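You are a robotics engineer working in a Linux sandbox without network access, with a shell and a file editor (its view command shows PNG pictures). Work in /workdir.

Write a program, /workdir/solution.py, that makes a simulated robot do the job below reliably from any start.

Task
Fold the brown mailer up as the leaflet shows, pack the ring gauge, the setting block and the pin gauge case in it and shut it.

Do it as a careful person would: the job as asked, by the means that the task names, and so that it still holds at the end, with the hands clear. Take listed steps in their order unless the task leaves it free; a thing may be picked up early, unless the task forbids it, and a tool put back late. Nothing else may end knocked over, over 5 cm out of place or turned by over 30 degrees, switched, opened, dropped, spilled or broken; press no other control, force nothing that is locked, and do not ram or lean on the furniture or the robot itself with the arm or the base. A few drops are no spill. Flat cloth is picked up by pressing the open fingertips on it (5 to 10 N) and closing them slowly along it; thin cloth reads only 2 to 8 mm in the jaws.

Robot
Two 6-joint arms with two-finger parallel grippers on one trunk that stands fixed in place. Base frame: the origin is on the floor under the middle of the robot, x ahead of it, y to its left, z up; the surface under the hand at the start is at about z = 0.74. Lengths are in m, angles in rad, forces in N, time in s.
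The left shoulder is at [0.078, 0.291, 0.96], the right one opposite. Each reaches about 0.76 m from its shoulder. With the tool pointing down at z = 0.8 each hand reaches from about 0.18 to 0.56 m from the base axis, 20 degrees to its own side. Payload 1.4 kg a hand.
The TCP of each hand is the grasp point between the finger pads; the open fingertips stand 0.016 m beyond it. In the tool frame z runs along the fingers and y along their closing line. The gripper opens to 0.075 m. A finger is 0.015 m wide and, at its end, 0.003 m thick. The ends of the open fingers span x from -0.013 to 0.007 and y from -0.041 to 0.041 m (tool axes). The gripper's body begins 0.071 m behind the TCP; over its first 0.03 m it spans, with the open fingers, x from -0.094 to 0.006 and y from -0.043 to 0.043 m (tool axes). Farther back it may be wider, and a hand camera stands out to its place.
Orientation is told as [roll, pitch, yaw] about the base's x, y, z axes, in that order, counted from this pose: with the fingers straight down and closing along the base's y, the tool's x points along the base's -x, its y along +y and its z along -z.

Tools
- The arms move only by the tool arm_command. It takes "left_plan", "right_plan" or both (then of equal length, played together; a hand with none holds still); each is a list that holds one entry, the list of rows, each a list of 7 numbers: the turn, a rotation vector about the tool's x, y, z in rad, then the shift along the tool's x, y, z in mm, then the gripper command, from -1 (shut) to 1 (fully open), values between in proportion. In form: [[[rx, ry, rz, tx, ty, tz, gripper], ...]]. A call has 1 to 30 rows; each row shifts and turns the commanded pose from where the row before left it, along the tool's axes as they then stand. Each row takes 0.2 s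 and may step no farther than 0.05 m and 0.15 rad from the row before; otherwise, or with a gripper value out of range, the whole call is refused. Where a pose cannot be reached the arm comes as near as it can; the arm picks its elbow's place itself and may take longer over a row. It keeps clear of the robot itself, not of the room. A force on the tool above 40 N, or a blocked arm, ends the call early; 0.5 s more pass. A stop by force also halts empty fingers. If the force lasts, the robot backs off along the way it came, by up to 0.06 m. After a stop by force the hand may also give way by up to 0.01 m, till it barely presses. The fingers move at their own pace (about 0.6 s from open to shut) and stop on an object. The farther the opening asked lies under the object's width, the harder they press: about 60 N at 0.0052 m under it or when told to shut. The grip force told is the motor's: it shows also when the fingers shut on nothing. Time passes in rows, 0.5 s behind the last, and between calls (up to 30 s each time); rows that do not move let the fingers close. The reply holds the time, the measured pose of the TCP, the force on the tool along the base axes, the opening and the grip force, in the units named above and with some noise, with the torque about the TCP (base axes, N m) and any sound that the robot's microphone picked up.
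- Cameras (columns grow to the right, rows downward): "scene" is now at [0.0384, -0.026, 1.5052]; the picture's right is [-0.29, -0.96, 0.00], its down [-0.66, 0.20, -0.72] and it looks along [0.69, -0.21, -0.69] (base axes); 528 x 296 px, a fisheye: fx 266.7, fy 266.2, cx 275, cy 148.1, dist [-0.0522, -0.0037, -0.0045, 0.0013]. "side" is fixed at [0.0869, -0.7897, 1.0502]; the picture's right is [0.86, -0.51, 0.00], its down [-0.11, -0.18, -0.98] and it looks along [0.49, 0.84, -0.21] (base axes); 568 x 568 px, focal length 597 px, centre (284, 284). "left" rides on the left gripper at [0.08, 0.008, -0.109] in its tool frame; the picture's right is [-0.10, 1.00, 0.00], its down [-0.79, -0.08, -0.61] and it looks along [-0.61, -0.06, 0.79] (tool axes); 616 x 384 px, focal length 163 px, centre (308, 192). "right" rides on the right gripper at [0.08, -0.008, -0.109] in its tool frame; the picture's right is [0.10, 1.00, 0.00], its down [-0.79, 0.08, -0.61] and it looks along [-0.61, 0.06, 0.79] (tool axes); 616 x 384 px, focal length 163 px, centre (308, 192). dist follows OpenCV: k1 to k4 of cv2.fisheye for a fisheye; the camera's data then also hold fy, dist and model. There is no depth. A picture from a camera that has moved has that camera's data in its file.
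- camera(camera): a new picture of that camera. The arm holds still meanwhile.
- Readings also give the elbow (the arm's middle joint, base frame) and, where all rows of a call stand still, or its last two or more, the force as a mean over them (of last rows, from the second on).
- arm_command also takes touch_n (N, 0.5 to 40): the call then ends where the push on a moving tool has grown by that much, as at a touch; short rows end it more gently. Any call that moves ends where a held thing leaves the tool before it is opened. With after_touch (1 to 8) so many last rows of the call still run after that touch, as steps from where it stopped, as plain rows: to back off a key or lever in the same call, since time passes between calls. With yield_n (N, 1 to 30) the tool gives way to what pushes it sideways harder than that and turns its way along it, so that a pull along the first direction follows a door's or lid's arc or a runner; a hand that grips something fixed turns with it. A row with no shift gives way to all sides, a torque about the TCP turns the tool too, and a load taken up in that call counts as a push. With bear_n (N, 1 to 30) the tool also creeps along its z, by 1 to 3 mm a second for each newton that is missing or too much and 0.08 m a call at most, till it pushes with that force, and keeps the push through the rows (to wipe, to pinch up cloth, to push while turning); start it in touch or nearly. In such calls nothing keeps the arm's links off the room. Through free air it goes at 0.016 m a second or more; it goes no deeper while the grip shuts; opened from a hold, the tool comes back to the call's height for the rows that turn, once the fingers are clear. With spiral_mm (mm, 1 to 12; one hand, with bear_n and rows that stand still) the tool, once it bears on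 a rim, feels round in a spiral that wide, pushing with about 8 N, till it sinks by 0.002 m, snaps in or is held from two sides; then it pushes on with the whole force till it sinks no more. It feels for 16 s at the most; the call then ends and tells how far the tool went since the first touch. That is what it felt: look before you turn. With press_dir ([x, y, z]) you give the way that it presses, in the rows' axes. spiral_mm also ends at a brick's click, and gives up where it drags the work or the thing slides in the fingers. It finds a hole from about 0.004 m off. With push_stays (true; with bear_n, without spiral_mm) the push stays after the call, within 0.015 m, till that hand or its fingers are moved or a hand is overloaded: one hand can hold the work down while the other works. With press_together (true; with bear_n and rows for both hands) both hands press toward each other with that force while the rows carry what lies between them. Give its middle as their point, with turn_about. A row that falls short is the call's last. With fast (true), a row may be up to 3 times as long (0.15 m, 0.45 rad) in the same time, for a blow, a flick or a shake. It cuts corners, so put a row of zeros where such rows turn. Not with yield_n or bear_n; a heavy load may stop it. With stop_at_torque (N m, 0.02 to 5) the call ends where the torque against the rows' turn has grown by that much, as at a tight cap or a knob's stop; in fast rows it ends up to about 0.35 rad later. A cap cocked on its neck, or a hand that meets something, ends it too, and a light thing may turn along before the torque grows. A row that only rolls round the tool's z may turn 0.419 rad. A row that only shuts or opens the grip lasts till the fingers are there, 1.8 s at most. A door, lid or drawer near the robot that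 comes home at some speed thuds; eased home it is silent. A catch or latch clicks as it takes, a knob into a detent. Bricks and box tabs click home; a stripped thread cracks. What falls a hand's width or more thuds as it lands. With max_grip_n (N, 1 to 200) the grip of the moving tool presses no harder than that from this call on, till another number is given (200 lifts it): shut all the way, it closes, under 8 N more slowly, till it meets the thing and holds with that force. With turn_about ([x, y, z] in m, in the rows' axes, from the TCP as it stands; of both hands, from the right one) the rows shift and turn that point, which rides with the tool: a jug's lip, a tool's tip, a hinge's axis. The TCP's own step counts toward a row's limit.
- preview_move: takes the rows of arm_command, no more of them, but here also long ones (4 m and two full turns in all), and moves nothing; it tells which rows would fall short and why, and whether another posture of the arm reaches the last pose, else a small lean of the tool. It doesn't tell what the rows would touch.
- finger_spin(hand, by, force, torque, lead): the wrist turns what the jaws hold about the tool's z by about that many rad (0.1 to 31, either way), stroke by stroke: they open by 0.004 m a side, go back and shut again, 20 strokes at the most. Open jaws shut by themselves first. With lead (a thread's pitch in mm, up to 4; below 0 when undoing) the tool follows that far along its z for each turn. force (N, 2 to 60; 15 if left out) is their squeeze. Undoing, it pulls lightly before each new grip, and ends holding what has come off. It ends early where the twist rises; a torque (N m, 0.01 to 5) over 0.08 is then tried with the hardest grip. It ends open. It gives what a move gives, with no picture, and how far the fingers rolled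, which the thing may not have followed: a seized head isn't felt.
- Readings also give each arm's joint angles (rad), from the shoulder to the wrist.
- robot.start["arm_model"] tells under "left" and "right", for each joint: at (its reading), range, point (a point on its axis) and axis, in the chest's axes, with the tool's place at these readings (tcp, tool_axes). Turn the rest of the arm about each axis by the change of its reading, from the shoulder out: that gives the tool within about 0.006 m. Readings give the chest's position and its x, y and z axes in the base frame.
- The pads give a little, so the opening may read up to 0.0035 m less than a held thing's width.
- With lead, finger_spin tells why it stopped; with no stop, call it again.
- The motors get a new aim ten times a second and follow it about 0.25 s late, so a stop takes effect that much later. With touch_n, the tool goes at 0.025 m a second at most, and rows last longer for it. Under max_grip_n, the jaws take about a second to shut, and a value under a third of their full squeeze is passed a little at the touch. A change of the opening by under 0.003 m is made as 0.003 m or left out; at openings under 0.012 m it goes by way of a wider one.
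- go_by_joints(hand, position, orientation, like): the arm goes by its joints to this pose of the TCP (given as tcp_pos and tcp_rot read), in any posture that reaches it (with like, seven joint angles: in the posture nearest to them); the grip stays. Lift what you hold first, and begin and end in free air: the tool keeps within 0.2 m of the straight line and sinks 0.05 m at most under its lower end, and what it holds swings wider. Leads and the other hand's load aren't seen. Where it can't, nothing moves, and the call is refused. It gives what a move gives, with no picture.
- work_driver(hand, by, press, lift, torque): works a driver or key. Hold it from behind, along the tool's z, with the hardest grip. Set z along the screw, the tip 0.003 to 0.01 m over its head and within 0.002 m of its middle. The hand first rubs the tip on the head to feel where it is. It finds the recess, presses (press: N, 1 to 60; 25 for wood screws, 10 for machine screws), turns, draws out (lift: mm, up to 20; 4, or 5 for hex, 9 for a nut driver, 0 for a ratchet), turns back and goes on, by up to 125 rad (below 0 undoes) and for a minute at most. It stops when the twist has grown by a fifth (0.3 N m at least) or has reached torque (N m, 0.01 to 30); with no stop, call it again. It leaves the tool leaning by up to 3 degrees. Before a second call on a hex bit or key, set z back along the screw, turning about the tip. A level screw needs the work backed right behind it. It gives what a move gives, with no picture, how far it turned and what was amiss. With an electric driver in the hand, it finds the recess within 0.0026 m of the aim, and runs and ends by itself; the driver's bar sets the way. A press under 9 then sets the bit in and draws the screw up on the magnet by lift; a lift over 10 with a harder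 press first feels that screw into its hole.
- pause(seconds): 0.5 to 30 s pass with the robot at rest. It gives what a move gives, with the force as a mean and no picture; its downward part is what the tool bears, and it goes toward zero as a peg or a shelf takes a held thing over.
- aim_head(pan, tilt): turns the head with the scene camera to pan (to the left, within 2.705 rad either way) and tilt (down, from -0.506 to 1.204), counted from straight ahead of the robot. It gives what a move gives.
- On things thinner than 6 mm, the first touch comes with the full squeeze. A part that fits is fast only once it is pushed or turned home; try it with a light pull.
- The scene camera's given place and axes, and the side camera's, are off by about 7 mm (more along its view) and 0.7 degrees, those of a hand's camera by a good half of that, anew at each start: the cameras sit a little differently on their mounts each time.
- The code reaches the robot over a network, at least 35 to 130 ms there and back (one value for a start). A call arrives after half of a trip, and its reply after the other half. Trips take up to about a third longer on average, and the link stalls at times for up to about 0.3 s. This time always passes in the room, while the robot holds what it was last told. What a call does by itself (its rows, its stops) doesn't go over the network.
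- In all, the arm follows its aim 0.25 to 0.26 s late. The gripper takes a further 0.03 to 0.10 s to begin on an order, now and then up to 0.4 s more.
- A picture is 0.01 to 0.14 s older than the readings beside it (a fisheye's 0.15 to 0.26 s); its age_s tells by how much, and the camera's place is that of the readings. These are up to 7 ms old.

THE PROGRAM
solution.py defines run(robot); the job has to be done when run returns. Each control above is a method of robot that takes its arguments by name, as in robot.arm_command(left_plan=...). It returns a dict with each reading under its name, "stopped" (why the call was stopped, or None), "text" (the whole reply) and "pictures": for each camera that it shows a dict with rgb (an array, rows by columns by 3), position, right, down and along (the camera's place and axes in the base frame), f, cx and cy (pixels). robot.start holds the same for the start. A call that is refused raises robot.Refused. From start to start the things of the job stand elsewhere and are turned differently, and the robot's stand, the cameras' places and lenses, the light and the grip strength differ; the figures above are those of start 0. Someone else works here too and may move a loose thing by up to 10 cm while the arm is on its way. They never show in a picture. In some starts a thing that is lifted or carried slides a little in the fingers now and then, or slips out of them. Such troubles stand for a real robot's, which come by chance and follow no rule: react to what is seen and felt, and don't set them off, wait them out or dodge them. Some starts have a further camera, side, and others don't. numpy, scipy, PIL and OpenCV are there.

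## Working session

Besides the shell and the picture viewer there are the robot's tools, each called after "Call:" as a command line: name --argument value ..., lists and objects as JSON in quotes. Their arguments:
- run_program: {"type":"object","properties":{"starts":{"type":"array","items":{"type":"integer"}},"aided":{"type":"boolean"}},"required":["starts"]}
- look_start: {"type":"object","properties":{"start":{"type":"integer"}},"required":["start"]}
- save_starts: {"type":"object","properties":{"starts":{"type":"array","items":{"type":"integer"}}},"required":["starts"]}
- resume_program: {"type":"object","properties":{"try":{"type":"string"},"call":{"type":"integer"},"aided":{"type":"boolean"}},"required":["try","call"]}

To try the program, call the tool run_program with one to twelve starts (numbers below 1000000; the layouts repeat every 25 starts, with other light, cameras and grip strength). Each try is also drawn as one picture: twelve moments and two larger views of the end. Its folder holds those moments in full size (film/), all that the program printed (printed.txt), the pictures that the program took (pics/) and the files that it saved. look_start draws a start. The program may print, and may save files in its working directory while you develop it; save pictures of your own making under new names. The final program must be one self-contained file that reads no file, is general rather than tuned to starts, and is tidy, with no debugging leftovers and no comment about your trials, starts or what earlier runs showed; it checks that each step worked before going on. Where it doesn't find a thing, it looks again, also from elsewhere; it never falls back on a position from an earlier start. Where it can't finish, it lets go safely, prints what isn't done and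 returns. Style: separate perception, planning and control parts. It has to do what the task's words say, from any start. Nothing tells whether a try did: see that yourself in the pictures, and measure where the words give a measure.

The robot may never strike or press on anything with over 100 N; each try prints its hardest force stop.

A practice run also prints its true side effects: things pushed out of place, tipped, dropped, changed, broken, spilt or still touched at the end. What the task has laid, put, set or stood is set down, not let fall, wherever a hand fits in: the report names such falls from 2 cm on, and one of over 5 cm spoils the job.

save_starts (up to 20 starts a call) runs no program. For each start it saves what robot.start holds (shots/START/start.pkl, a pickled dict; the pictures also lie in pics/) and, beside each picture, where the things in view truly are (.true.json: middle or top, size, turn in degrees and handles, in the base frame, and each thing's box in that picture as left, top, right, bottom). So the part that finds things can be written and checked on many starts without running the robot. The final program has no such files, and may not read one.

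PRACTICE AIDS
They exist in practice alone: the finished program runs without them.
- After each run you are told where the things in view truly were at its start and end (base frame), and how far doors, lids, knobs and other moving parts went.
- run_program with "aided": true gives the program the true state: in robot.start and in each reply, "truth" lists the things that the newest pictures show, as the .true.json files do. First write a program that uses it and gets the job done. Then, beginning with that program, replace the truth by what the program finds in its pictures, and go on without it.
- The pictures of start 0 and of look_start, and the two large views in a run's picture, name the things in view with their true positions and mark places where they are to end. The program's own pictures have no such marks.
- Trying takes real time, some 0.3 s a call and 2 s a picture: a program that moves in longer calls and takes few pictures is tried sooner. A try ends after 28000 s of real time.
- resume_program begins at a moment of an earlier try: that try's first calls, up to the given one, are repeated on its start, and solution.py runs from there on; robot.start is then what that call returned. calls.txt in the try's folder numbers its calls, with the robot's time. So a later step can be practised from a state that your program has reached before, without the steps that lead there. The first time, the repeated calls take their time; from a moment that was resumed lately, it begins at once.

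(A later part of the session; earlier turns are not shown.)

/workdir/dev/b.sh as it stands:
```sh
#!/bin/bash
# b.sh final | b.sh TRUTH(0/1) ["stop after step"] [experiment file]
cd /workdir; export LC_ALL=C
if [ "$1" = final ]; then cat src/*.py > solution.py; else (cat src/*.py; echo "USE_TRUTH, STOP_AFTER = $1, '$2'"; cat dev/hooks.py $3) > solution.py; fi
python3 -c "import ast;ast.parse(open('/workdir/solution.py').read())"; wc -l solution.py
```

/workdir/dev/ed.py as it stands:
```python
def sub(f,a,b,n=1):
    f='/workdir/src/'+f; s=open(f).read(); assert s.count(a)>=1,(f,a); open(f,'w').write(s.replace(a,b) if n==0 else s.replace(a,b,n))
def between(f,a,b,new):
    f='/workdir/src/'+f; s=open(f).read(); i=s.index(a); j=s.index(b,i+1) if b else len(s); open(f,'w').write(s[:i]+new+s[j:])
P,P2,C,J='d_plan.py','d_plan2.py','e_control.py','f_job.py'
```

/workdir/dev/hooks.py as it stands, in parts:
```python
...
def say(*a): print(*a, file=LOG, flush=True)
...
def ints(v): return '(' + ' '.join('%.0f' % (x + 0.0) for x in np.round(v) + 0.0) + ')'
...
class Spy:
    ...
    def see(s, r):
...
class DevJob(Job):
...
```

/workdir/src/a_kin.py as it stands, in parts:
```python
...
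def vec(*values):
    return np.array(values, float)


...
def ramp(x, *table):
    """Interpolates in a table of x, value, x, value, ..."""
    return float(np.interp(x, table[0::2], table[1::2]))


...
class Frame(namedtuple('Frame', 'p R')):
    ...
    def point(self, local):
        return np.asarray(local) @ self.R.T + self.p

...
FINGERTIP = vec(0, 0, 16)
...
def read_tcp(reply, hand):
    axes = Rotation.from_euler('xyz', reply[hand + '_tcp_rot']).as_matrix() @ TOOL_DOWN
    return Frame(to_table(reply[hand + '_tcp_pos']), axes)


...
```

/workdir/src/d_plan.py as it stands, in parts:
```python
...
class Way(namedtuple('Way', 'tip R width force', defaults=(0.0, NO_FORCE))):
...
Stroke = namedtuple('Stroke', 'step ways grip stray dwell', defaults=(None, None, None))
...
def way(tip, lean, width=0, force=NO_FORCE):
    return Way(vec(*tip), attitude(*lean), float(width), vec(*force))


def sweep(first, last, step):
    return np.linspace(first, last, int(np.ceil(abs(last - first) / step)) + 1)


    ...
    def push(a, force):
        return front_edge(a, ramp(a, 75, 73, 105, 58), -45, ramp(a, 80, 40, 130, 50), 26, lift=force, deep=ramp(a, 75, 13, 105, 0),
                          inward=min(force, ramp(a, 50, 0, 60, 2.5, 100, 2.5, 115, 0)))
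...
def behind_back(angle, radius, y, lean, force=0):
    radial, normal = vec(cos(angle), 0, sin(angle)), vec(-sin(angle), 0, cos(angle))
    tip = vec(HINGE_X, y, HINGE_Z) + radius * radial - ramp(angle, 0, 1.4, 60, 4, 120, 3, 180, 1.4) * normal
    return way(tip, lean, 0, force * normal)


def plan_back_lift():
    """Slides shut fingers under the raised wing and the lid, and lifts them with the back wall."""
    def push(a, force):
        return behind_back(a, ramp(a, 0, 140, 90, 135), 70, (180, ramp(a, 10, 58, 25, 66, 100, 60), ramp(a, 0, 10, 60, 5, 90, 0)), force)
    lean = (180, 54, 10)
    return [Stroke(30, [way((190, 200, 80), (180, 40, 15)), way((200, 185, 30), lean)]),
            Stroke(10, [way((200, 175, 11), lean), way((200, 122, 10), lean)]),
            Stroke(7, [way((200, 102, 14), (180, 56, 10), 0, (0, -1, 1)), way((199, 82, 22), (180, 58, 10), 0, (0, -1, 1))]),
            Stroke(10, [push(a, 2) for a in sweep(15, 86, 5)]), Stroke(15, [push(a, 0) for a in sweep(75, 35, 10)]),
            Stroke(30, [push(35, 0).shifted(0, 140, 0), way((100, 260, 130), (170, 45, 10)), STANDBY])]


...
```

```bash
cd /workdir && sed -n '/variant/,$p' runs/114_start37/log.txt | cut -c1-170
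```

```text
* variant 54 9 200
#99 | l16 (200 185 30) e(-1 1 -1) F(-8 -2 2) w0
#100 | l9 (200 122 9) e(1 7 -4) F(1 4 0) w0   >> Lid=-0.0 Lw=25.9
#101 | l2 (200 108 9) e(2 8 -3) F(4 3 -1) w0   >> Lw=37.1
#102 | l2 (200 98 9) e(4 14 -3) F(3 6 0) w0   >> Ro=0.1 Lw=39.3
#103 | l2 (200 90 9) e(3 5 -1) F(2 1 -1) w0   >> Lw=52.6 box=(336 1 -1)
#104 | l2 (200 82 9) e(3 10 -3) F(3 3 -1) w0   >> Lw=54.2 box=(336 1 -2)
#105 | l2 (200 74 9) e(3 16 -3) F(2 6 1) w0   >> B=0.1 Lw=54.7
#106 | l11 (200 180 12) e(0 1 2) F(-4 -2 1) w0   >> B=0.0 Rt=0.1 Lw=26.9
* look #107 2s box (336 1 -2) err(4 1 1) Lw=17/27
* variant 44 10 200
#108 | l5 (200 185 30) e(-1 -1 -1) F(-7 -1 1) w0
#109 | l9 (200 122 10) e(-1 6 -4) F(3 2 -1) w0   >> Lw=33.9
#110 | l2 (200 108 10) e(-1 6 -4) F(3 2 -1) w0   >> Lw=48.0
#111 | l2 (200 98 10) e(-1 7 -4) F(1 2 0) w0   >> Lw=56.1
#112 | l2 (200 90 10) e(-1 7 -3) F(1 2 -1) w0   >> Lw=62.7
#113 | l2 (200 82 10) e(0 12 -4) F(-3 4 0) w0   >> Lw=64.6
#114 | l2 (200 74 10) e(0 19 -4) F(-3 7 2) w0   >> Lw=65.2
#115 | l11 (200 180 13) e(2 0 2) F(-7 -2 2) w0   >> Lw=33.6
* look #116 2s box (336 1 -2) err(4 0 1) Lw=17/34
* variant 62 9 200
#117 | l7 (200 185 30) e(-1 1 2) F(-6 -2 1) w0
#118 | l9 (200 122 9) e(-3 1 -3) F(3 1 -3) w0   >> Lid=0.4
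#119 | l2 (200 108 9) e(-2 2 -4) F(1 1 0) w0   >> Lw=36.6
#120 | l2 (200 98 9) e(-1 3 -3) F(3 1 -2) w0   >> Lw=42.8
#121 | l2 (200 90 9) e(0 6 -3) F(3 2 -1) w0   >> B=0.1 Lid=0.3 Lw=45.4 T=0.0
#122 | l2 (200 82 9) e(1 11 -3) F(2 5 -1) w0   >> B=0.9 Lw=46.6
#123 | l2 (200 74 9) e(1 18 -4) F(2 7 0) w0   >> B=1.0 Lw=46.9 box=(337 1 -2)
#124 | l11 (200 180 12) e(0 1 1) F(-7 -3 3) w0   >> B=0.0 Lw=33.6
* look #125 2s box (337 1 -2) err(3 0 0) Lw=17/34
* variant 48 10 215
#126 | l6 (215 185 30) e(0 -1 -2) F(-2 0 1) w0
#127 | l9 (215 122 10) e(-1 1 -4) F(0 1 0) w0   >> Lid=-0.0 Lw=37.7
#128 | l2 (215 108 10) e(-1 4 -3) F(6 1 -1) w0   >> Lw=47.5
#129 | l2 (215 98 10) e(-1 4 -4) F(3 1 -1) w0   >> Lw=55.9
#130 | l2 (215 90 10) e(0 7 -4) F(4 2 -1) w0   >> Lw=59.8
#131 | l2 (215 82 10) e(0 14 -4) F(2 5 1) w0   >> Lw=60.1
#132 | l2 (215 74 10) e(0 21 -4) F(-2 5 2) w0   >> B=0.1 Lw=60.4
#133 | l11 (215 180 13) e(0 1 0) F(-5 -1 0) w0   >> B=0.0 Lw=33.6
* look #134 2s box (337 1 -2) err(3 0 0) Lw=17/34
* variant 54 14 200
#135 | l6 (200 185 30) e(-1 0 2) F(-8 -2 2) w0   >> box=(337 2 -2)
#136 | l9 (200 122 14) e(-2 0 -5) F(5 1 -2) w0   >> Lid=0.3 Lw=35.7
#137 | l2 (200 108 14) e(-2 4 -4) F(7 2 -3) w0   >> Lid=-0.0 Lw=44.4
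#138 | l2 (200 98 14) e(-3 3 -6) F(4 2 -1) w0   >> Lw=52.0
#139 | l2 (200 90 14) e(-2 8 -7) F(3 3 0) w0   >> Lw=54.1
#140 | l2 (200 82 14) e(-1 14 -8) F(2 4 -1) w0   >> B=0.1 Lw=54.8
#141 | l2 (200 74 14) e(0 19 -8) F(3 5 -1) w0   >> B=0.9 Lw=55.8 box=(337 1 -2)
#142 | l11 (200 180 17) e(0 1 1) F(-4 -1 1) w0   >> B=0.0 Lw=33.6
* look #143 2s box (337 1 -2) err(3 0 0) Lw=17/34
* PRINT DONE
* end 143 F=0 B=0 Lfe=0 Lbe=0 Lo=0 Lt=0 Li=-0 Rfe=0 Ro=0 Rt=0 Ri=-0 Rbe=0 Lid=-0 Lw=34 Rw=0 T=0
```

```bash
cd /workdir && sed -n '108,114p' runs/113_start35/calls.txt | cut -c1-400; head -c 600 runs/113_start35/printed.txt
```

```text
108 165.4 s arm_command
109 169.2 s arm_command
110 171.6 s arm_command
111 173.5 s arm_command
112 174.7 s arm_command
113 175.5 s go_by_joints
114 176.3 s go_by_joints
Trying again: a move fell short: stopped in row 3 (right hand): the force on the tool passed its limit at 40 N (the readings are from after the stop); the commanded pose is now the measured one
Trying again: the pin gauge case slipped out of the fingers
DONE
```

View /workdir/runs/113_start35/film.png

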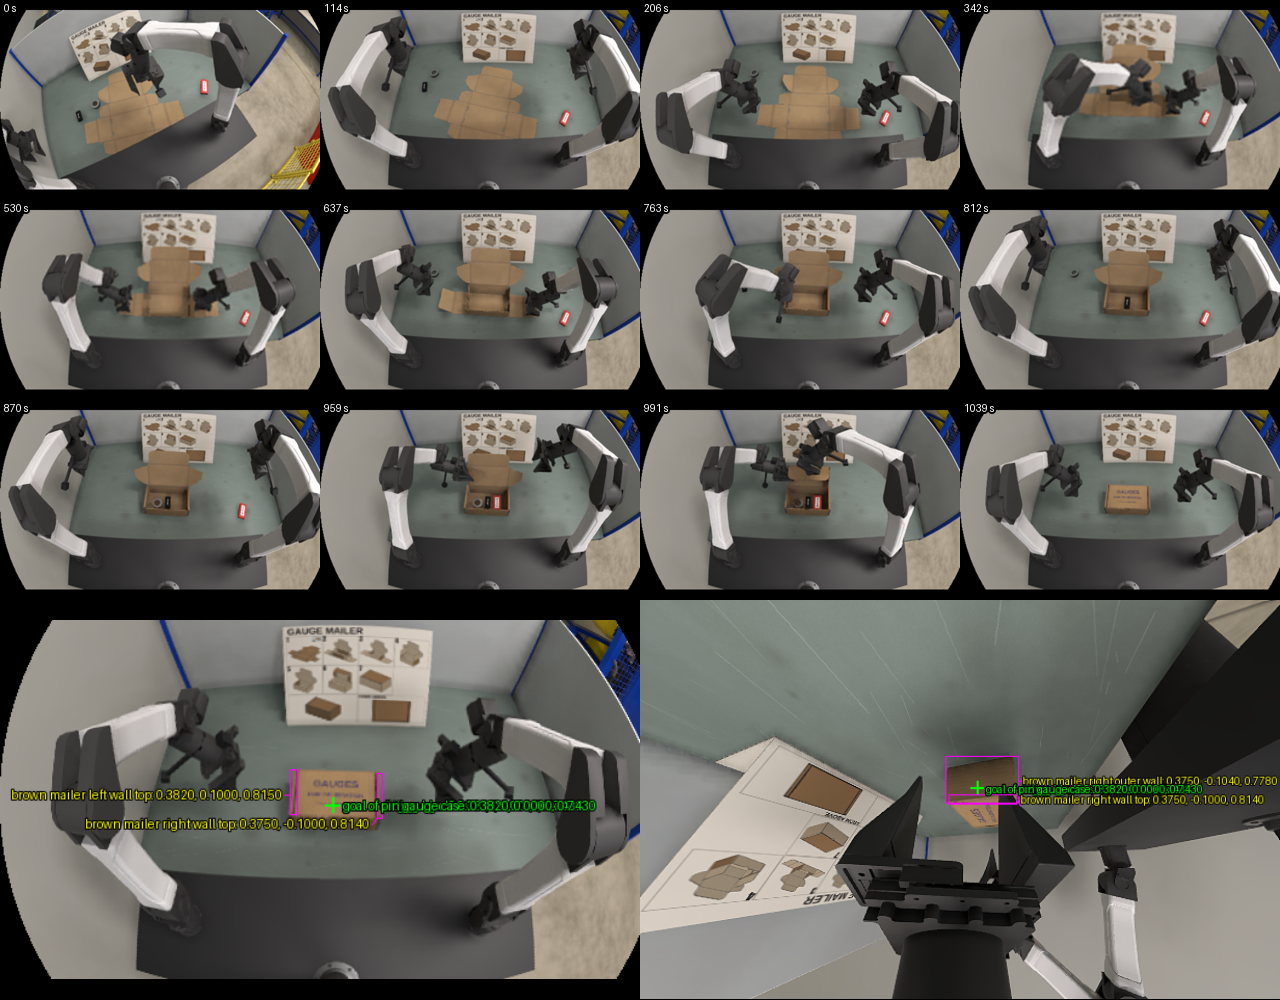

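```bash
cd /workdir && cat > dev/x_raw.py <<'EOF'

FINE = True
def run(robot):
    spy = Spy(robot); job = DevJob(spy)
    r = robot.start
    R = read_tcp(r, 'left').R
    def go(shifts):
        global r
        rows = [[0, 0, 0, *map(float, R.T @ vec(*s)), -1] for s in shifts]
        r = robot.arm_command(left_plan=[rows])
        say('*', ints(read_tcp(r, 'left').point(FINGERTIP)), ints(r['left_wrist_force']), 'R', ints(read_tcp(r, 'right').point(FINGERTIP)), ints(r['right_wrist_force']), r['stopped'], spy.see(r))
    go([(0, 0, 0)])
    for s in [(-0.5, -2, 2.5)] * 6 + [(-1, 0, 3)] * 10: go([s])
EOF
dev/b.sh 0 "" dev/x_raw.py
```

```text
2069 solution.py
```

Call:
resume_program --try "113_start35" --call 111 --aided true

```text
start 35: the program ran to its end; ended at 187 s after 17 calls; force stops 0; side effects: mailer is still touched; mailer left dust is still touched; picture: runs/115_start35/film.png
truly, at the start (base frame, m): brown mailer middle [0.293, 0.013, 0.741], turned -104.0 degrees; ring gauge middle [0.48, 0.149, 0.748], turned -7.0 degrees; brown mailer inside top [0.297, 0.012, 0.743], turned -104.0 degrees; setting block middle [0.461, 0.264, 0.748], turned -179.0 degrees; pin gauge case middle [0.285, -0.409, 0.748], turned 144.0 degrees; brown mailer right outer wall middle [0.26, -0.123, 0.741], turned to -0.0 degrees (shut 90.0, open 0.0); brown mailer right back ear middle [0.357, -0.133, 0.741], turned to 0.0 degrees (shut 90.0, open 0.0); brown mailer right wall top middle [0.251, -0.161, 0.741], turned to 0.0 degrees (shut 90.0, open 0.0); brown mailer right inner wall middle [0.242, -0.2, 0.741], turned to 0.0 degrees (shut 90.0, open 0.0); brown mailer back wall middle [0.389, -0.01, 0.741], turned to -0.0 degrees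 (shut 90.0, open 0.0); brown mailer right front ear middle [0.169, -0.088, 0.741], turned to -0.0 degrees (shut 90.0, open 0.0); brown mailer right lid wing middle [0.454, -0.148, 0.741], turned to 0.0 degrees (shut 90.0, open 0.0); brown mailer front wall middle [0.198, 0.036, 0.741], turned to 0.0 degrees (shut 90.0, open 0.0); brown mailer lid middle [0.482, -0.032, 0.741], turned to -0.0 degrees (shut 90.0, open 0.0); brown mailer left inner wall middle [0.344, 0.226, 0.741], turned to 0.0 degrees (shut 90.0, open 0.0); brown mailer left back ear middle [0.417, 0.115, 0.741], turned to 0.0 degrees (shut 90.0, open 0.0)
truly, at the end (base frame, m): brown mailer middle [0.31, -0.002, 0.741], turned -94.0 degrees; ring gauge middle [0.571, 0.314, 0.748], turned -5.0 degrees; brown mailer inside top [0.314, -0.002, 0.743], turned -94.0 degrees; setting block middle [0.477, 0.356, 0.748], turned -172.0 degrees; pin gauge case middle [0.285, -0.409, 0.748], turned 144.0 degrees; brown mailer left lid wing middle [0.492, 0.094, 0.812], turned to 52.8 degrees (shut 90.0, open 0.0); brown mailer front wall middle [0.212, 0.005, 0.742], turned to 0.1 degrees (shut 90.0, open 0.0); brown mailer back wall middle [0.406, -0.009, 0.754], turned to 19.7 degrees (shut 90.0, open 0.0); brown mailer left back ear middle [0.413, 0.119, 0.753], turned to 0.1 degrees (shut 90.0, open 0.0); brown mailer lid middle [0.494, -0.015, 0.792], turned to 5.9 degrees (shut 90.0, open 0.0); brown mailer tuck flap middle [0.577, -0.021, 0.832], turned to 0.0 degrees (shut 90.0, open 0.0); brown mailer left outer wall middle [0.32, 0.138, 0.741], turned to 0.0 degrees (shut 90.0, open 0.0); brown mailer right outer wall middle [0.3, -0.142, 0.742], turned to 0.2 degrees (shut 90.0, open 0.0);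 brown mailer left front ear middle [0.222, 0.132, 0.742], turned to 0.0 degrees (shut 90.0, open 0.0); brown mailer right front ear middle [0.204, -0.122, 0.742], turned to 0.0 degrees (shut 90.0, open 0.0); brown mailer right back ear middle [0.395, -0.136, 0.753], turned to 0.0 degrees (shut 90.0, open 0.0)
truly, parts that move: brown mailer right outer wall turns from 90 (shut) to 0 (open) degrees: -0 at the start, -0 to 0.2 on the way, 0.2 at the end; brown mailer right back ear turns from 90 (shut) to 0 (open) degrees: 0 at the start, 0 to 0.1 on the way, 0 at the end; brown mailer right wall top turns from 90 (shut) to 0 (open) degrees: 0 at the start, 0 to 0.2 on the way, 0.2 at the end; brown mailer right inner wall turns from 90 (shut) to 0 (open) degrees: 0 at the start, 0 to 0 on the way, -0 at the end; brown mailer back wall turns from 90 (shut) to 0 (open) degrees: -0 at the start, -0 to 19.7 on the way, 19.7 at the end; brown mailer right front ear turns from 90 (shut) to 0 (open) degrees: -0 at the start, -0 to -0 on the way, 0 at the end; brown mailer right lid wing turns from 90 (shut) to 0 (open) degrees: 0 at the start, 0 to 0.1 on the way, 0.1 at the end; brown mailer front wall turns from 90 (shut) to 0 (open) degrees: 0 at the start, 0 to 0.1 on the way, 0.1 at the end
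```

```bash
cd /workdir && cat runs/115_start35/log.txt | cut -c1-200
```

```text
* (514 86 16) (3 5 -3) R (311 -10 -5) (-2 -4 25) None    >> Lid=0.7 Lw=50.8
* (514 84 18) (5 4 -3) R (311 -10 -5) (-2 -2 25) None    >> B=4.9 Lid=1.1 Lw=50.9
* (514 83 19) (4 4 -3) R (311 -10 -5) (-1 -3 24) None    >> B=5.5 Lid=1.2 Lw=51.3 box=(309 -1 -3)
* (514 82 21) (5 5 -3) R (312 -10 -5) (-1 -2 24) None    >> B=6.5 Lid=1.3 Lw=51.6
* (514 81 24) (6 5 -2) R (312 -11 -5) (-2 -2 24) None    >> B=7.3 Lid=1.6 Lw=51.9
* (515 79 25) (4 5 -4) R (312 -11 -5) (-1 -3 24) None    >> B=7.6 Lid=1.9 Lw=52.3 box=(309 -2 -4)
* (515 78 27) (5 5 -3) R (312 -11 -5) (-3 -1 24) None    >> B=8.6 Lid=2.1 Lw=52.5 box=(310 -2 -4)
* (514 78 30) (4 5 -3) R (312 -11 -5) (-2 -4 24) None    >> B=9.6 Lid=2.6 Lw=52.6
* (514 78 33) (5 5 -4) R (312 -11 -5) (-2 -3 25) None    >> B=10.5 Lid=3.0 Rbe=0.0
* (513 78 36) (4 4 -4) R (312 -11 -5) (-2 -4 24) None    >> B=11.7 Lid=4.0 Lw=52.7
* (512 77 39) (5 4 -4) R (312 -11 -5) (-2 -3 24) None    >> B=12.9 Lid=4.5 Lw=52.9
* (511 77 41) (4 4 -3) R (312 -11 -5) (-2 -4 24) None    >> B=13.7 Lid=4.9 Lw=53.1
* (510 77 44) (7 5 -5) R (312 -11 -5) (-2 -3 25) None    >> B=14.8 Lid=5.5
* (509 77 47) (2 4 -4) R (312 -11 -5) (-2 -4 26) None    >> B=16.1 Lid=5.7 Lw=53.0
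* (509 77 49) (6 4 -5) R (312 -11 -5) (-3 -3 24) None    >> B=17.0
* (507 77 53) (5 4 -4) R (312 -11 -5) (-2 -2 26) None    >> B=18.7 Lid=5.8 T=0.0 Lw=52.9
* (506 77 55) (5 4 -5) R (312 -11 -5) (-1 -3 25) None    >> B=19.7 Lid=5.9 Lw=52.8
```

```bash
cd /workdir && PYTHONPATH=dev python3 - <<'EOF'
from ed import *
sub(P, """        return behind_back(a, ramp(a, 0, 140, 90, 135), 70, (180, ramp(a, 10, 58, 25, 66, 100, 60), ramp(a, 0, 10, 60, 5, 90, 0)), force)
""", """        lean = (180, ramp(a, 10, 58, 25, 66, 100, 60), ramp(a, 0, 10, 60, 5, 90, 0))
        return behind_back(a, ramp(a, 0, 140, 90, 135), ramp(a, 25, 83, 60, 72), lean, force)
""")
sub(P, """            Stroke(7, [way((200, 102, 14), (180, 56, 10), 0, (0, -1, 1)), way((199, 82, 22), (180, 58, 10), 0, (0, -1, 1))]),
""", """            Stroke(7, [way((200, 98, 12), (180, 56, 10)), way((199, 84, 18), (180, 58, 10), 0, (0, 0, 1))]),
            Stroke(4, [push(15, 2)]),
""")
sub(P, "Stroke(10, [push(a, 2) for a in sweep(15, 86, 5)])", "Stroke(10, [push(a, 2) for a in sweep(20, 86, 5)])")
EOF
dev/b.sh 0 "raise the back wall"
```

```text
2058 solution.py
```

Call:
resume_program --try "113_start37" --call 66 --aided true

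```text
start 37: the program ran to its end; ended at 213 s after 56 calls; force stops 0; side effects: mailer right inner is still touched; picture: runs/116_start37/film.png
truly, at the start (base frame, m): brown mailer middle [0.433, 0.038, 0.741], turned -91.0 degrees; ring gauge middle [0.609, 0.238, 0.748], turned 157.0 degrees; brown mailer inside top [0.437, 0.038, 0.743], turned -91.0 degrees; setting block middle [0.328, 0.373, 0.748], turned 63.0 degrees; pin gauge case middle [0.402, -0.363, 0.748], turned -133.0 degrees; brown mailer left front ear middle [0.339, 0.168, 0.741], turned to -0.0 degrees (shut 90.0, open 0.0); brown mailer left wall top middle [0.437, 0.218, 0.741], turned to 0.0 degrees (shut 90.0, open 0.0); brown mailer left inner wall middle [0.437, 0.257, 0.741], turned to 0.0 degrees (shut 90.0, open 0.0); brown mailer left outer wall middle [0.436, 0.178, 0.741], turned to 0.0 degrees (shut 90.0, open 0.0); brown mailer right front ear middle [0.333, -0.087, 0.741], turned to -0.0 degrees (shut 90.0, open 0.0); brown mailer front wall middle [0.335, 0.04, 0.741], turned to 0.0 degrees (shut 90.0, open 0.0); brown mailer right outer wall middle [0.43, -0.102, 0.741], turned to -0.0 degrees (shut 90.0, open 0.0); brown mailer left back ear middle [0.532, 0.164, 0.741], turned to 0.0 degrees (shut 90.0, open 0.0); brown mailer right wall top middle [0.429, -0.142, 0.741], turned to 0.0 degrees (shut 90.0, open 0.0); brown mailer right inner wall middle [0.428, -0.181, 0.741], turned to 0.0 degrees (shut 90.0, open 0.0); brown mailer back wall middle [0.531, 0.036, 0.741], turned to -0.0 degrees (shut 90.0, open 0.0)
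truly, at the end (base frame, m): brown mailer middle [0.332, 0.004, 0.742], turned -90.0 degrees; ring gauge middle [0.612, 0.317, 0.748], turned 159.0 degrees; brown mailer inside top [0.336, 0.004, 0.743], turned -90.0 degrees; setting block middle [0.328, 0.373, 0.748], turned 63.0 degrees; pin gauge case middle [0.402, -0.363, 0.748], turned -133.0 degrees; brown mailer right wall top middle [0.333, -0.176, 0.741], turned to -0.8 degrees (shut 90.0, open 0.0); brown mailer right inner wall middle [0.333, -0.215, 0.741], turned to 0.9 degrees (shut 90.0, open 0.0); brown mailer right outer wall middle [0.333, -0.136, 0.742], turned to -0.0 degrees (shut 90.0, open 0.0); brown mailer right front ear middle [0.236, -0.124, 0.742], turned to 1.3 degrees (shut 90.0, open 0.0); brown mailer right back ear middle [0.416, -0.123, 0.769], turned to -1.4 degrees (shut 90.0, open 0.0); brown mailer left inner wall middle [0.331, 0.223, 0.742], turned to 0.1 degrees (shut 90.0, open 0.0); brown mailer left wall top middle [0.332, 0.184, 0.742], turned to 0.1 degrees (shut 90.0, open 0.0); brown mailer left outer wall middle [0.332, 0.144, 0.742], turned to 0.0 degrees (shut 90.0, open 0.0); brown mailer left back ear middle [0.414, 0.132, 0.77], turned to 0.1 degrees (shut 90.0, open 0.0); brown mailer left lid wing middle [0.464, 0.122, 0.854], turned to 19.9 degrees (shut 90.0, open 0.0); brown mailer right lid wing middle [0.475, -0.115, 0.847], turned to -7.0 degrees (shut 90.0, open 0.0)
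truly, parts that move: brown mailer left front ear turns from 90 (shut) to 0 (open) degrees: -0 at the start, -0 to -0 on the way, 0 at the end; brown mailer left wall top turns from 90 (shut) to 0 (open) degrees: 0 at the start, 0 to 0.1 on the way, 0.1 at the end; brown mailer left inner wall turns from 90 (shut) to 0 (open) degrees: 0 at the start, 0 to 0.1 on the way, 0.1 at the end; brown mailer left outer wall turns from 90 (shut) to 0 (open) degrees: 0 at the start, -0.1 to 0 on the way, 0 at the end; brown mailer right front ear turns from 90 (shut) to 0 (open) degrees: -0 at the start, -0 to 1.4 on the way, 1.3 at the end; brown mailer front wall turns from 90 (shut) to 0 (open) degrees: 0 at the start, 0 to 0.2 on the way, 0.2 at the end; brown mailer right outer wall turns from 90 (shut) to 0 (open) degrees: -0 at the start, -0 to 2.2 on the way, -0 at the end; brown mailer left back ear turns from 90 (shut) to 0 (open) degrees: 0 at the start, 0 to 0.1 on the way, 0.1 at the end
DONE
```

```bash
cd /workdir && grep -A8 '(200 185 30)' runs/116_start37/log.txt | cut -c1-200; tail -3 runs/116_start37/log.txt
```

```text
#99 | l16 (200 185 30) e(-1 3 -1) F(-2 -1 2) w0
#100 | l9 (200 122 10) e(1 7 -5) F(1 2 -1) w0   >> Lw=26
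#101 | l7 (199 84 18) e(3 11 -3) F(-3 4 0) w0   >> B=2 Lw=50 box=(335 2 -1)
#102 | l5 (196 83 35) e(1 11 -7) F(3 3 -5) w0   >> B=8 Lid=2 Lw=48
#103 | l30 (74 72 136) e(-3 4 -7) F(7 2 -1) w0   >> B=85 Lid=7 Lw=24
#104 | l10 (176 80 78) e(4 1 3) F(-4 -1 1) w0   >> B=44 Lid=2 Lw=25
#105 | l20 (0 240 120) e(-1 0 0) F(2 1 0) w70   >> B=32
* look #108 3s box (335 2 -1) err(4 1 0) B=31/32 Lid=1/2? Lw=24/25?
#109 | r10 (-1 10 57) e(0 1 2) F(-1 -1 -2) w0   >> Lid=0 box=(336 2 -1)
* look #122 3s box (330 4 0) err(2 2 0) B=53/57? Lid=1/1?
* PRINT DONE
* end 122 F=0 B=57 Lfe=0 Lbe=0 Lo=0 Lt=0 Li=0 Rfe=1 Ro=-0 Rt=-1 Ri=1 Rbe=-1 Lid=1 Lw=20 Rw=-7 T=-0
```

```bash
cd /workdir && dev/b.sh 0 && nproc
```

```text
2058 solution.py
2
```

Call:
run_program --starts '[42,44,45,46,47,48,49,56,58,64]' --aided true

```text
start 42: the program ran to its end; ended at 821 s after 379 calls; force stops 1, the hardest at 40 N; side effects: none; picture: runs/117_start42/film.png
truly, at the start (base frame, m): brown mailer middle [0.283, -0.013, 0.741], turned -114.0 degrees; ring gauge middle [0.468, 0.212, 0.748], turned 99.0 degrees; brown mailer inside top [0.286, -0.015, 0.743], turned -114.0 degrees; setting block middle [0.477, 0.145, 0.748], turned 6.0 degrees; pin gauge case middle [0.487, -0.472, 0.748], turned 177.0 degrees; brown mailer right back ear middle [0.318, -0.169, 0.741], turned to 0.0 degrees (shut 90.0, open 0.0); brown mailer right lid wing middle [0.411, -0.202, 0.741], turned to 0.0 degrees (shut 90.0, open 0.0); brown mailer back wall middle [0.372, -0.054, 0.741], turned to -0.0 degrees (shut 90.0, open 0.0); brown mailer lid middle [0.46, -0.093, 0.741], turned to -0.0 degrees (shut 90.0, open 0.0); brown mailer right outer wall middle [0.225, -0.141, 0.741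], turned to -0.0 degrees (shut 90.0, open 0.0); brown mailer right wall top middle [0.209, -0.177, 0.741], turned to 0.0 degrees (shut 90.0, open 0.0); brown mailer left front ear middle [0.247, 0.143, 0.741], turned to -0.0 degrees (shut 90.0, open 0.0); brown mailer front wall middle [0.193, 0.027, 0.741], turned to 0.0 degrees (shut 90.0, open 0.0); brown mailer left outer wall middle [0.34, 0.114, 0.741], turned to 0.0 degrees (shut 90.0, open 0.0); brown mailer right inner wall middle [0.193, -0.213, 0.741], turned to 0.0 degrees (shut 90.0, open 0.0); brown mailer left wall top middle [0.356, 0.151, 0.741], turned to 0.0 degrees (shut 90.0, open 0.0)
truly, at the end (base frame, m): brown mailer middle [0.377, -0.003, 0.741], turned -93.0 degrees; ring gauge middle [0.36, 0.369, 0.748], turned 111.0 degrees; brown mailer inside top [0.381, -0.004, 0.743], turned -93.0 degrees; setting block middle [0.49, 0.369, 0.748], turned 9.0 degrees; pin gauge case middle [0.487, -0.472, 0.748], turned 177.0 degrees; brown mailer left inner wall middle [0.39, 0.215, 0.75], turned to 3.4 degrees (shut 90.0, open 0.0); brown mailer right inner wall middle [0.364, -0.222, 0.742], turned to 0.1 degrees (shut 90.0, open 0.0); brown mailer left wall top middle [0.388, 0.176, 0.746], turned to -1.5 degrees (shut 90.0, open 0.0); brown mailer right wall top middle [0.366, -0.183, 0.742], turned to -0.2 degrees (shut 90.0, open 0.0); brown mailer right lid wing middle [0.475, -0.129, 0.864], turned to -1.3 degrees (shut 90.0, open 0.0); brown mailer left outer wall middle [0.385, 0.136, 0.744], turned to 3.8 degrees (shut 90.0, open 0.0); brown mailer right outer wall middle [0.368, -0.143, 0.742], turned to 0.1 degrees (shut 90.0, open 0.0); brown mailer left back ear middle [0.427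, 0.108, 0.78], turned to 59.7 degrees (shut 90.0, open 0.0); brown mailer left lid wing middle [0.468, 0.097, 0.877], turned to 58.9 degrees (shut 90.0, open 0.0); brown mailer right back ear middle [0.41, -0.107, 0.78], turned to 86.7 degrees (shut 90.0, open 0.0); brown mailer left front ear middle [0.346, 0.096, 0.779], turned to 96.0 degrees (shut 90.0, open 0.0)
truly, parts that move: brown mailer right back ear turns from 90 (shut) to 0 (open) degrees: 0 at the start, -26.9 to 172 on the way, 86.7 at the end; brown mailer right lid wing turns from 90 (shut) to 0 (open) degrees: 0 at the start, -1.8 to 8 on the way, -1.3 at the end; brown mailer back wall turns from 90 (shut) to 0 (open) degrees: -0 at the start, -0 to 147.1 on the way, 81.5 at the end; brown mailer lid turns from 90 (shut) to 0 (open) degrees: -0 at the start, -49.9 to 6.3 on the way, -24.1 at the end; brown mailer right outer wall turns from 90 (shut) to 0 (open) degrees: -0 at the start, -0.3 to 4.5 on the way, 0.1 at the end; brown mailer right wall top turns from 90 (shut) to 0 (open) degrees: 0 at the start, -0.9 to 4.7 on the way, -0.2 at the end; brown mailer left front ear turns from 90 (shut) to 0 (open) degrees: -0 at the start, -16.9 to 172 on the way, 96 at the end; brown mailer front wall turns from 90 (shut) to 0 (open) degrees: 0 at the start, 0 to 143.9 on the way, 85.9 at the end
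Trying again: a move fell short: stopped in row 7 (right hand): the force on the tool passed its limit at 40 N (the readings are from after the stop); the commanded pose is now the measured one
Could not bend the lid out of the way: 3 tries did not do it, back at 88, lid at -17, left wing at 59

start 44: the program ran to its end; ended at 989 s after 470 calls; force stops 0; side effects: none; picture: runs/117_start44/film.png
truly, at the start (base frame, m): brown mailer middle [0.288, -0.125, 0.741], turned -94.0 degrees; ring gauge middle [0.483, 0.092, 0.748], turned 23.0 degrees; brown mailer inside top [0.292, -0.125, 0.743], turned -94.0 degrees; setting block middle [0.433, 0.211, 0.748], turned 20.0 degrees; pin gauge case middle [0.445, -0.594, 0.748], turned -13.0 degrees; brown mailer left wall top middle [0.299, 0.055, 0.741], turned to 0.0 degrees (shut 90.0, open 0.0); brown mailer left outer wall middle [0.296, 0.015, 0.741], turned to 0.0 degrees (shut 90.0, open 0.0); brown mailer left inner wall middle [0.301, 0.094, 0.741], turned to 0.0 degrees (shut 90.0, open 0.0); brown mailer right outer wall middle [0.279, -0.264, 0.741], turned to -0.0 degrees (shut 90.0, open 0.0); brown mailer right back ear middle [0.376, -0.258, 0.741], turned to 0.0 degrees (shut 90.0, open 0.0); brown mailer left front ear middle [0.199, 0.009, 0.741], turned to -0.0 degrees (shut 90.0, open 0.0); brown mailer right wall top middle [0.276, -0.304, 0.741], turned to 0.0 degrees (shut 90.0, open 0.0); brown mailer right inner wall middle [0.274, -0.343, 0.741], turned to 0.0 degrees (shut 90.0, open 0.0); brown mailer left back ear middle [0.392, -0.003, 0.741], turned to 0.0 degrees (shut 90.0, open 0.0); brown mailer right front ear middle [0.183, -0.246, 0.741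], turned to -0.0 degrees (shut 90.0, open 0.0); brown mailer back wall middle [0.386, -0.131, 0.741], turned to -0.0 degrees (shut 90.0, open 0.0)
truly, at the end (base frame, m): brown mailer middle [0.403, -0.071, 0.741], turned -91.0 degrees; ring gauge middle [0.4, -0.02, 0.751], turned 16.0 degrees; brown mailer inside top [0.407, -0.071, 0.743], turned -91.0 degrees; setting block middle [0.405, -0.074, 0.751], turned -1.0 degrees; brown mailer right wall top middle [0.401, -0.171, 0.814], turned to 92.4 degrees (shut 90.0, open 0.0); brown mailer left wall top middle [0.405, 0.029, 0.815], turned to 87.6 degrees (shut 90.0, open 0.0); brown mailer right outer wall middle [0.401, -0.174, 0.778], turned to 89.6 degrees (shut 90.0, open 0.0); brown mailer left outer wall middle [0.405, 0.033, 0.778], turned to 89.6 degrees (shut 90.0, open 0.0); brown mailer right front ear middle [0.367, -0.17, 0.777], turned to 89.6 degrees (shut 90.0, open 0.0); brown mailer right inner wall middle [0.401, -0.167, 0.778], turned to 87.1 degrees (shut 90.0, open 0.0); brown mailer left front ear middle [0.371, 0.03, 0.777], turned to 89.6 degrees (shut 90.0, open 0.0); brown mailer left inner wall middle [0.405, 0.026, 0.779], turned to 91.9 degrees (shut 90.0, open 0.0); brown mailer left lid wing middle [0.406, 0.022, 0.785], turned to 89.2 degrees (shut 90.0, open 0.0); brown mailer right back ear middle [0.435, -0.171, 0.776], turned to 89.6 degrees (shut 90.0, open 0.0); brown mailer left back ear middle [0.438, 0.029, 0.776], turned to 89.6 degrees (shut 90.0, open 0.0); brown mailer lid middle [0.404, -0.071, 0.812], turned to 91.5 degrees (shut 90.0, open 0.0)
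truly, parts that move: brown mailer left wall top turns from 90 (shut) to 0 (open) degrees: 0 at the start, -0.8 to 89.9 on the way, 87.6 at the end; brown mailer left outer wall turns from 90 (shut) to 0 (open) degrees: 0 at the start, -0.1 to 90.3 on the way, 89.6 at the end; brown mailer left inner wall turns from 90 (shut) to 0 (open) degrees: 0 at the start, -0.1 to 112 on the way, 91.9 at the end; brown mailer right outer wall turns from 90 (shut) to 0 (open) degrees: -0 at the start, -4.9 to 90.3 on the way, 89.6 at the end; brown mailer right back ear turns from 90 (shut) to 0 (open) degrees: 0 at the start, -25 to 172 on the way, 89.6 at the end; brown mailer left front ear turns from 90 (shut) to 0 (open) degrees: -0 at the start, -18.9 to 172 on the way, 89.6 at the end; brown mailer right wall top turns from 90 (shut) to 0 (open) degrees: 0 at the start, -0.9 to 99.8 on the way, 92.4 at the end; brown mailer right inner wall turns from 90 (shut) to 0 (open) degrees: 0 at the start, 0 to 108.8 on the way, 87.1 at the end
DONE

start 45: the program ran to its end; ended at 953 s after 457 calls; force stops 0; side effects: none; picture: runs/117_start45/film.png
truly, at the start (base frame, m): brown mailer middle [0.426, -0.047, 0.741], turned -91.0 degrees; ring gauge middle [0.549, 0.441, 0.748], turned -99.0 degrees; brown mailer inside top [0.43, -0.047, 0.743], turned -91.0 degrees; setting block middle [0.466, 0.324, 0.748], turned -71.0 degrees; pin gauge case middle [0.5, -0.381, 0.748], turned 76.0 degrees; brown mailer right front ear middle [0.328, -0.172, 0.741], turned to -0.0 degrees (shut 90.0, open 0.0); brown mailer front wall middle [0.329, -0.045, 0.741], turned to 0.0 degrees (shut 90.0, open 0.0); brown mailer left inner wall middle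 [0.43, 0.172, 0.741], turned to 0.0 degrees (shut 90.0, open 0.0); brown mailer right outer wall middle [0.424, -0.187, 0.741], turned to -0.0 degrees (shut 90.0, open 0.0); brown mailer left wall top middle [0.43, 0.133, 0.741], turned to 0.0 degrees (shut 90.0, open 0.0); brown mailer right wall top middle [0.423, -0.226, 0.741], turned to 0.0 degrees (shut 90.0, open 0.0); brown mailer left front ear middle [0.332, 0.083, 0.741], turned to -0.0 degrees (shut 90.0, open 0.0); brown mailer left outer wall middle [0.429, 0.093, 0.741], turned to 0.0 degrees (shut 90.0, open 0.0); brown mailer right inner wall middle [0.423, -0.266, 0.741], turned to 0.0 degrees (shut 90.0, open 0.0); brown mailer right back ear middle [0.521, -0.176, 0.741], turned to 0.0 degrees (shut 90.0, open 0.0); brown mailer back wall middle [0.525, -0.048, 0.741], turned to -0.0 degrees (shut 90.0, open 0.0)
truly, at the end (base frame, m): brown mailer middle [0.398, 0.009, 0.741], turned -87.0 degrees; ring gauge middle [0.396, 0.059, 0.751], turned -98.0 degrees; brown mailer inside top [0.402, 0.009, 0.743], turned -87.0 degrees; setting block middle [0.405, 0.007, 0.751], turned 2.0 degrees; pin gauge case middle [0.399, -0.04, 0.751], turned 5.0 degrees; brown mailer left wall top middle [0.393, 0.109, 0.815], turned to 87.0 degrees (shut 90.0, open 0.0); brown mailer right wall top middle [0.403, -0.091, 0.814], turned to 91.5 degrees (shut 90.0, open 0.0); brown mailer left outer wall middle [0.393, 0.112, 0.778], turned to 89.6 degrees (shut 90.0, open 0.0); brown mailer right outer wall middle [0.403, -0.095, 0.778], turned to 89.6 degrees (shut 90.0, open 0.0); brown mailer left front ear middle [0.359, 0.107, 0.777], turned to 89.6 degrees (shut 90.0, open 0.0); brown mailer left inner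 wall middle [0.393, 0.105, 0.779], turned to 92.5 degrees (shut 90.0, open 0.0); brown mailer left lid wing middle [0.395, 0.101, 0.785], turned to 89.2 degrees (shut 90.0, open 0.0); brown mailer right front ear middle [0.369, -0.093, 0.777], turned to 89.6 degrees (shut 90.0, open 0.0); brown mailer left back ear middle [0.427, 0.11, 0.776], turned to 89.6 degrees (shut 90.0, open 0.0); brown mailer right inner wall middle [0.403, -0.087, 0.778], turned to 87.9 degrees (shut 90.0, open 0.0); brown mailer right back ear middle [0.436, -0.09, 0.776], turned to 89.6 degrees (shut 90.0, open 0.0)
truly, parts that move: brown mailer right front ear turns from 90 (shut) to 0 (open) degrees: -0 at the start, -18.2 to 172 on the way, 89.6 at the end; brown mailer front wall turns from 90 (shut) to 0 (open) degrees: 0 at the start, 0 to 144.4 on the way, 89.4 at the end; brown mailer left inner wall turns from 90 (shut) to 0 (open) degrees: 0 at the start, -0.1 to 124.5 on the way, 92.5 at the end; brown mailer right outer wall turns from 90 (shut) to 0 (open) degrees: -0 at the start, -3.5 to 90.3 on the way, 89.6 at the end; brown mailer left wall top turns from 90 (shut) to 0 (open) degrees: 0 at the start, -0.7 to 87.2 on the way, 87 at the end; brown mailer right wall top turns from 90 (shut) to 0 (open) degrees: 0 at the start, -0.8 to 99.8 on the way, 91.5 at the end; brown mailer left front ear turns from 90 (shut) to 0 (open) degrees: -0 at the start, -18.2 to 172 on the way, 89.6 at the end; brown mailer left outer wall turns from 90 (shut) to 0 (open) degrees: 0 at the start, -0.3 to 90.4 on the way, 89.6 at the end
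DONE

start 46: the program ran to its end; ended at 962 s after 449 calls; force stops 0; side effects: none; picture: runs/117_start46/film.png
truly, at the start (base frame, m): brown mailer middle [0.297, 0.046, 0.741], turned -94.0 degrees; ring gauge middle [0.275, 0.379, 0.748], turned 48.0 degrees; brown mailer inside top [0.301, 0.046, 0.743], turned -94.0 degrees; setting block middle [0.522, 0.422, 0.748], turned 168.0 degrees; pin gauge case middle [0.458, -0.261, 0.748], turned -111.0 degrees; brown mailer left inner wall middle [0.314, 0.265, 0.741], turned to 0.0 degrees (shut 90.0, open 0.0); brown mailer right outer wall middle [0.286, -0.093, 0.741], turned to -0.0 degrees (shut 90.0, open 0.0); brown mailer left wall top middle [0.311, 0.226, 0.741], turned to 0.0 degrees (shut 90.0, open 0.0); brown mailer front wall middle [0.199, 0.054, 0.741], turned to 0.0 degrees (shut 90.0, open 0.0); brown mailer right front ear middle [0.19, -0.073, 0.741], turned to -0.0 degrees (shut 90.0, open 0.0); brown mailer right wall top middle [0.283, -0.133, 0.741], turned to 0.0 degrees (shut 90.0, open 0.0); brown mailer back wall middle [0.395, 0.039, 0.741], turned to -0.0 degrees (shut 90.0, open 0.0); brown mailer right back ear middle [0.383, -0.088, 0.741], turned to 0.0 degrees (shut 90.0, open 0.0); brown mailer left outer wall middle [0.308, 0.186, 0.741], turned to 0.0 degrees (shut 90.0, open 0.0); brown mailer left back ear middle [0.403, 0.166, 0.741], turned to 0.0 degrees (shut 90.0, open 0.0); brown mailer right inner wall middle [0.28, -0.172, 0.741], turned to 0.0 degrees (shut 90.0, open 0.0)
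truly, at the end (base frame, m): brown mailer middle [0.389, -0.006, 0.741], turned -88.0 degrees; ring gauge middle [0.381, 0.04, 0.751], turned 108.0 degrees; brown mailer inside top [0.393, -0.006, 0.743], turned -88.0 degrees; setting block middle [0.384, -0.008, 0.751], turned -178.0 degrees; brown mailer left wall top middle [0.386, 0.094, 0.815], turned to 81.5 degrees (shut 90.0, open 0.0); brown mailer right wall top middle [0.392, -0.106, 0.814], turned to 92.7 degrees (shut 90.0, open 0.0); brown mailer left outer wall middle [0.386, 0.097, 0.778], turned to 89.7 degrees (shut 90.0, open 0.0); brown mailer right outer wall middle [0.392, -0.11, 0.778], turned to 89.6 degrees (shut 90.0, open 0.0); brown mailer left front ear middle [0.352, 0.093, 0.777], turned to 89.6 degrees (shut 90.0, open 0.0); brown mailer left inner wall middle [0.386, 0.09, 0.78], turned to 97.8 degrees (shut 90.0, open 0.0); brown mailer left lid wing middle [0.388, 0.086, 0.785], turned to 89.3 degrees (shut 90.0, open 0.0); brown mailer right front ear middle [0.358, -0.107, 0.777], turned to 89.6 degrees (shut 90.0, open 0.0); brown mailer right inner wall middle [0.392, -0.103, 0.778], turned to 86.7 degrees (shut 90.0, open 0.0); brown mailer left back ear middle [0.419, 0.095, 0.776], turned to 89.6 degrees (shut 90.0, open 0.0); brown mailer right lid wing middle [0.394, -0.096, 0.785], turned to 95.3 degrees (shut 90.0, open 0.0); brown mailer right back ear middle [0.426, -0.105, 0.776], turned to 89.6 degrees (shut 90.0, open 0.0)
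truly, parts that move: brown mailer left inner wall turns from 90 (shut) to 0 (open) degrees: 0 at the start, -0.2 to 128 on the way, 97.8 at the end; brown mailer right outer wall turns from 90 (shut) to 0 (open) degrees: -0 at the start, -4.1 to 90.3 on the way, 89.6 at the end; brown mailer left wall top turns from 90 (shut) to 0 (open) degrees: 0 at the start, -0.8 to 84.4 on the way, 81.5 at the end; brown mailer front wall turns from 90 (shut) to 0 (open) degrees: 0 at the start, 0 to 144.5 on the way, 89.4 at the end; brown mailer right front ear turns from 90 (shut) to 0 (open) degrees: -0 at the start, -18.4 to 172 on the way, 89.6 at the end; brown mailer right wall top turns from 90 (shut) to 0 (open) degrees: 0 at the start, -0.9 to 99.8 on the way, 92.7 at the end; brown mailer back wall turns from 90 (shut) to 0 (open) degrees: -0 at the start, -0.1 to 147.8 on the way, 90.7 at the end; brown mailer right back ear turns from 90 (shut) to 0 (open) degrees: 0 at the start, -27.8 to 172 on the way, 89.6 at the end
DONE

start 47: the program ran to its end; ended at 1015 s after 470 calls; force stops 0; side effects: none; picture: runs/117_start47/film.png
truly, at the start (base frame, m): brown mailer middle [0.369, 0.026, 0.741], turned -87.0 degrees; ring gauge middle [0.666, 0.331, 0.748], turned 120.0 degrees; brown mailer inside top [0.373, 0.027, 0.743], turned -87.0 degrees; setting block middle [0.262, 0.249, 0.748], turned 6.0 degrees; pin gauge case middle [0.513, -0.418, 0.748], turned -114.0 degrees; brown mailer right front ear middle [0.278, -0.105, 0.741], turned to -0.0 degrees (shut 90.0, open 0.0); brown mailer right outer wall middle [0.376, -0.113, 0.741], turned to -0.0 degrees (shut 90.0, open 0.0); brown mailer right wall top middle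 [0.377, -0.153, 0.741], turned to 0.0 degrees (shut 90.0, open 0.0); brown mailer right inner wall middle [0.379, -0.192, 0.741], turned to 0.0 degrees (shut 90.0, open 0.0); brown mailer front wall middle [0.272, 0.022, 0.741], turned to 0.0 degrees (shut 90.0, open 0.0); brown mailer right back ear middle [0.472, -0.097, 0.741], turned to 0.0 degrees (shut 90.0, open 0.0); brown mailer left front ear middle [0.267, 0.15, 0.741], turned to -0.0 degrees (shut 90.0, open 0.0); brown mailer left outer wall middle [0.363, 0.166, 0.741], turned to 0.0 degrees (shut 90.0, open 0.0); brown mailer left wall top middle [0.362, 0.206, 0.741], turned to 0.0 degrees (shut 90.0, open 0.0); brown mailer left inner wall middle [0.36, 0.245, 0.741], turned to 0.0 degrees (shut 90.0, open 0.0); brown mailer back wall middle [0.468, 0.031, 0.741], turned to -0.0 degrees (shut 90.0, open 0.0)
truly, at the end (base frame, m): brown mailer middle [0.409, 0.012, 0.741], turned -91.0 degrees; ring gauge middle [0.406, 0.056, 0.751], turned 123.0 degrees; brown mailer inside top [0.413, 0.011, 0.743], turned -91.0 degrees; setting block middle [0.409, 0.006, 0.751], turned -4.0 degrees; brown mailer left wall top middle [0.411, 0.112, 0.814], turned to 90.4 degrees (shut 90.0, open 0.0); brown mailer right wall top middle [0.407, -0.089, 0.814], turned to 92.3 degrees (shut 90.0, open 0.0); brown mailer left outer wall middle [0.411, 0.115, 0.778], turned to 89.6 degrees (shut 90.0, open 0.0); brown mailer right outer wall middle [0.407, -0.092, 0.778], turned to 89.6 degrees (shut 90.0, open 0.0); brown mailer left front ear middle [0.377, 0.112, 0.777], turned to 89.6 degrees (shut 90.0, open 0.0); brown mailer left inner wall middle [0.411, 0.108, 0.778], turned to 89.0 degrees (shut 90.0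, open 0.0); brown mailer left lid wing middle [0.412, 0.104, 0.785], turned to 89.2 degrees (shut 90.0, open 0.0); brown mailer right front ear middle [0.373, -0.088, 0.777], turned to 89.6 degrees (shut 90.0, open 0.0); brown mailer right inner wall middle [0.407, -0.085, 0.778], turned to 87.2 degrees (shut 90.0, open 0.0); brown mailer right back ear middle [0.441, -0.089, 0.776], turned to 89.6 degrees (shut 90.0, open 0.0); brown mailer left back ear middle [0.444, 0.111, 0.776], turned to 89.6 degrees (shut 90.0, open 0.0); brown mailer lid middle [0.41, 0.011, 0.812], turned to 91.5 degrees (shut 90.0, open 0.0)
truly, parts that move: brown mailer right front ear turns from 90 (shut) to 0 (open) degrees: -0 at the start, -17.4 to 172 on the way, 89.6 at the end; brown mailer right outer wall turns from 90 (shut) to 0 (open) degrees: -0 at the start, -4.5 to 90.3 on the way, 89.6 at the end; brown mailer right wall top turns from 90 (shut) to 0 (open) degrees: 0 at the start, -0.8 to 99.8 on the way, 92.3 at the end; brown mailer right inner wall turns from 90 (shut) to 0 (open) degrees: 0 at the start, 0 to 109.2 on the way, 87.2 at the end; brown mailer front wall turns from 90 (shut) to 0 (open) degrees: 0 at the start, 0 to 144.1 on the way, 89.4 at the end; brown mailer right back ear turns from 90 (shut) to 0 (open) degrees: 0 at the start, -24.8 to 172 on the way, 89.6 at the end; brown mailer left front ear turns from 90 (shut) to 0 (open) degrees: -0 at the start, -17.4 to 172 on the way, 89.6 at the end; brown mailer left outer wall turns from 90 (shut) to 0 (open) degrees: 0 at the start, -0.4 to 90.3 on the way, 89.6 at the end
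DONE

start 48: the program ran to its end; ended at 315 s after 193 calls; force stops 0; side effects: none; picture: runs/117_start48/film.png
truly, at the start (base frame, m): brown mailer middle [0.363, -0.086, 0.741], turned -64.0 degrees; ring gauge middle [0.329, 0.267, 0.748], turned -50.0 degrees; brown mailer inside top [0.367, -0.084, 0.743], turned -64.0 degrees; setting block middle [0.493, 0.252, 0.748], turned -77.0 degrees; pin gauge case middle [0.323, -0.384, 0.748], turned -92.0 degrees; brown mailer left inner wall middle [0.267, 0.111, 0.741], turned to 0.0 degrees (shut 90.0, open 0.0); brown mailer left wall top middle [0.284, 0.076, 0.741], turned to 0.0 degrees (shut 90.0, open 0.0); brown mailer front wall middle [0.275, -0.128, 0.741], turned to 0.0 degrees (shut 90.0, open 0.0); brown mailer left outer wall middle [0.302, 0.04, 0.741], turned to 0.0 degrees (shut 90.0, open 0.0); brown mailer right front ear middle [0.332, -0.243, 0.741], turned to -0.0 degrees (shut 90.0, open 0.0); brown mailer left front ear middle [0.22, -0.013, 0.741], turned to -0.0 degrees (shut 90.0, open 0.0); brown mailer right outer wall middle [0.425, -0.211, 0.741], turned to -0.0 degrees (shut 90.0, open 0.0); brown mailer left back ear middle [0.394, 0.072, 0.741], turned to 0.0 degrees (shut 90.0, open 0.0); brown mailer right wall top middle [0.442, -0.247, 0.741], turned to 0.0 degrees (shut 90.0, open 0.0); brown mailer right inner wall middle [0.459, -0.282, 0.741], turned to 0.0 degrees (shut 90.0, open 0.0); brown mailer back wall middle [0.451, -0.042, 0.741], turned to -0.0 degrees (shut 90.0, open 0.0)
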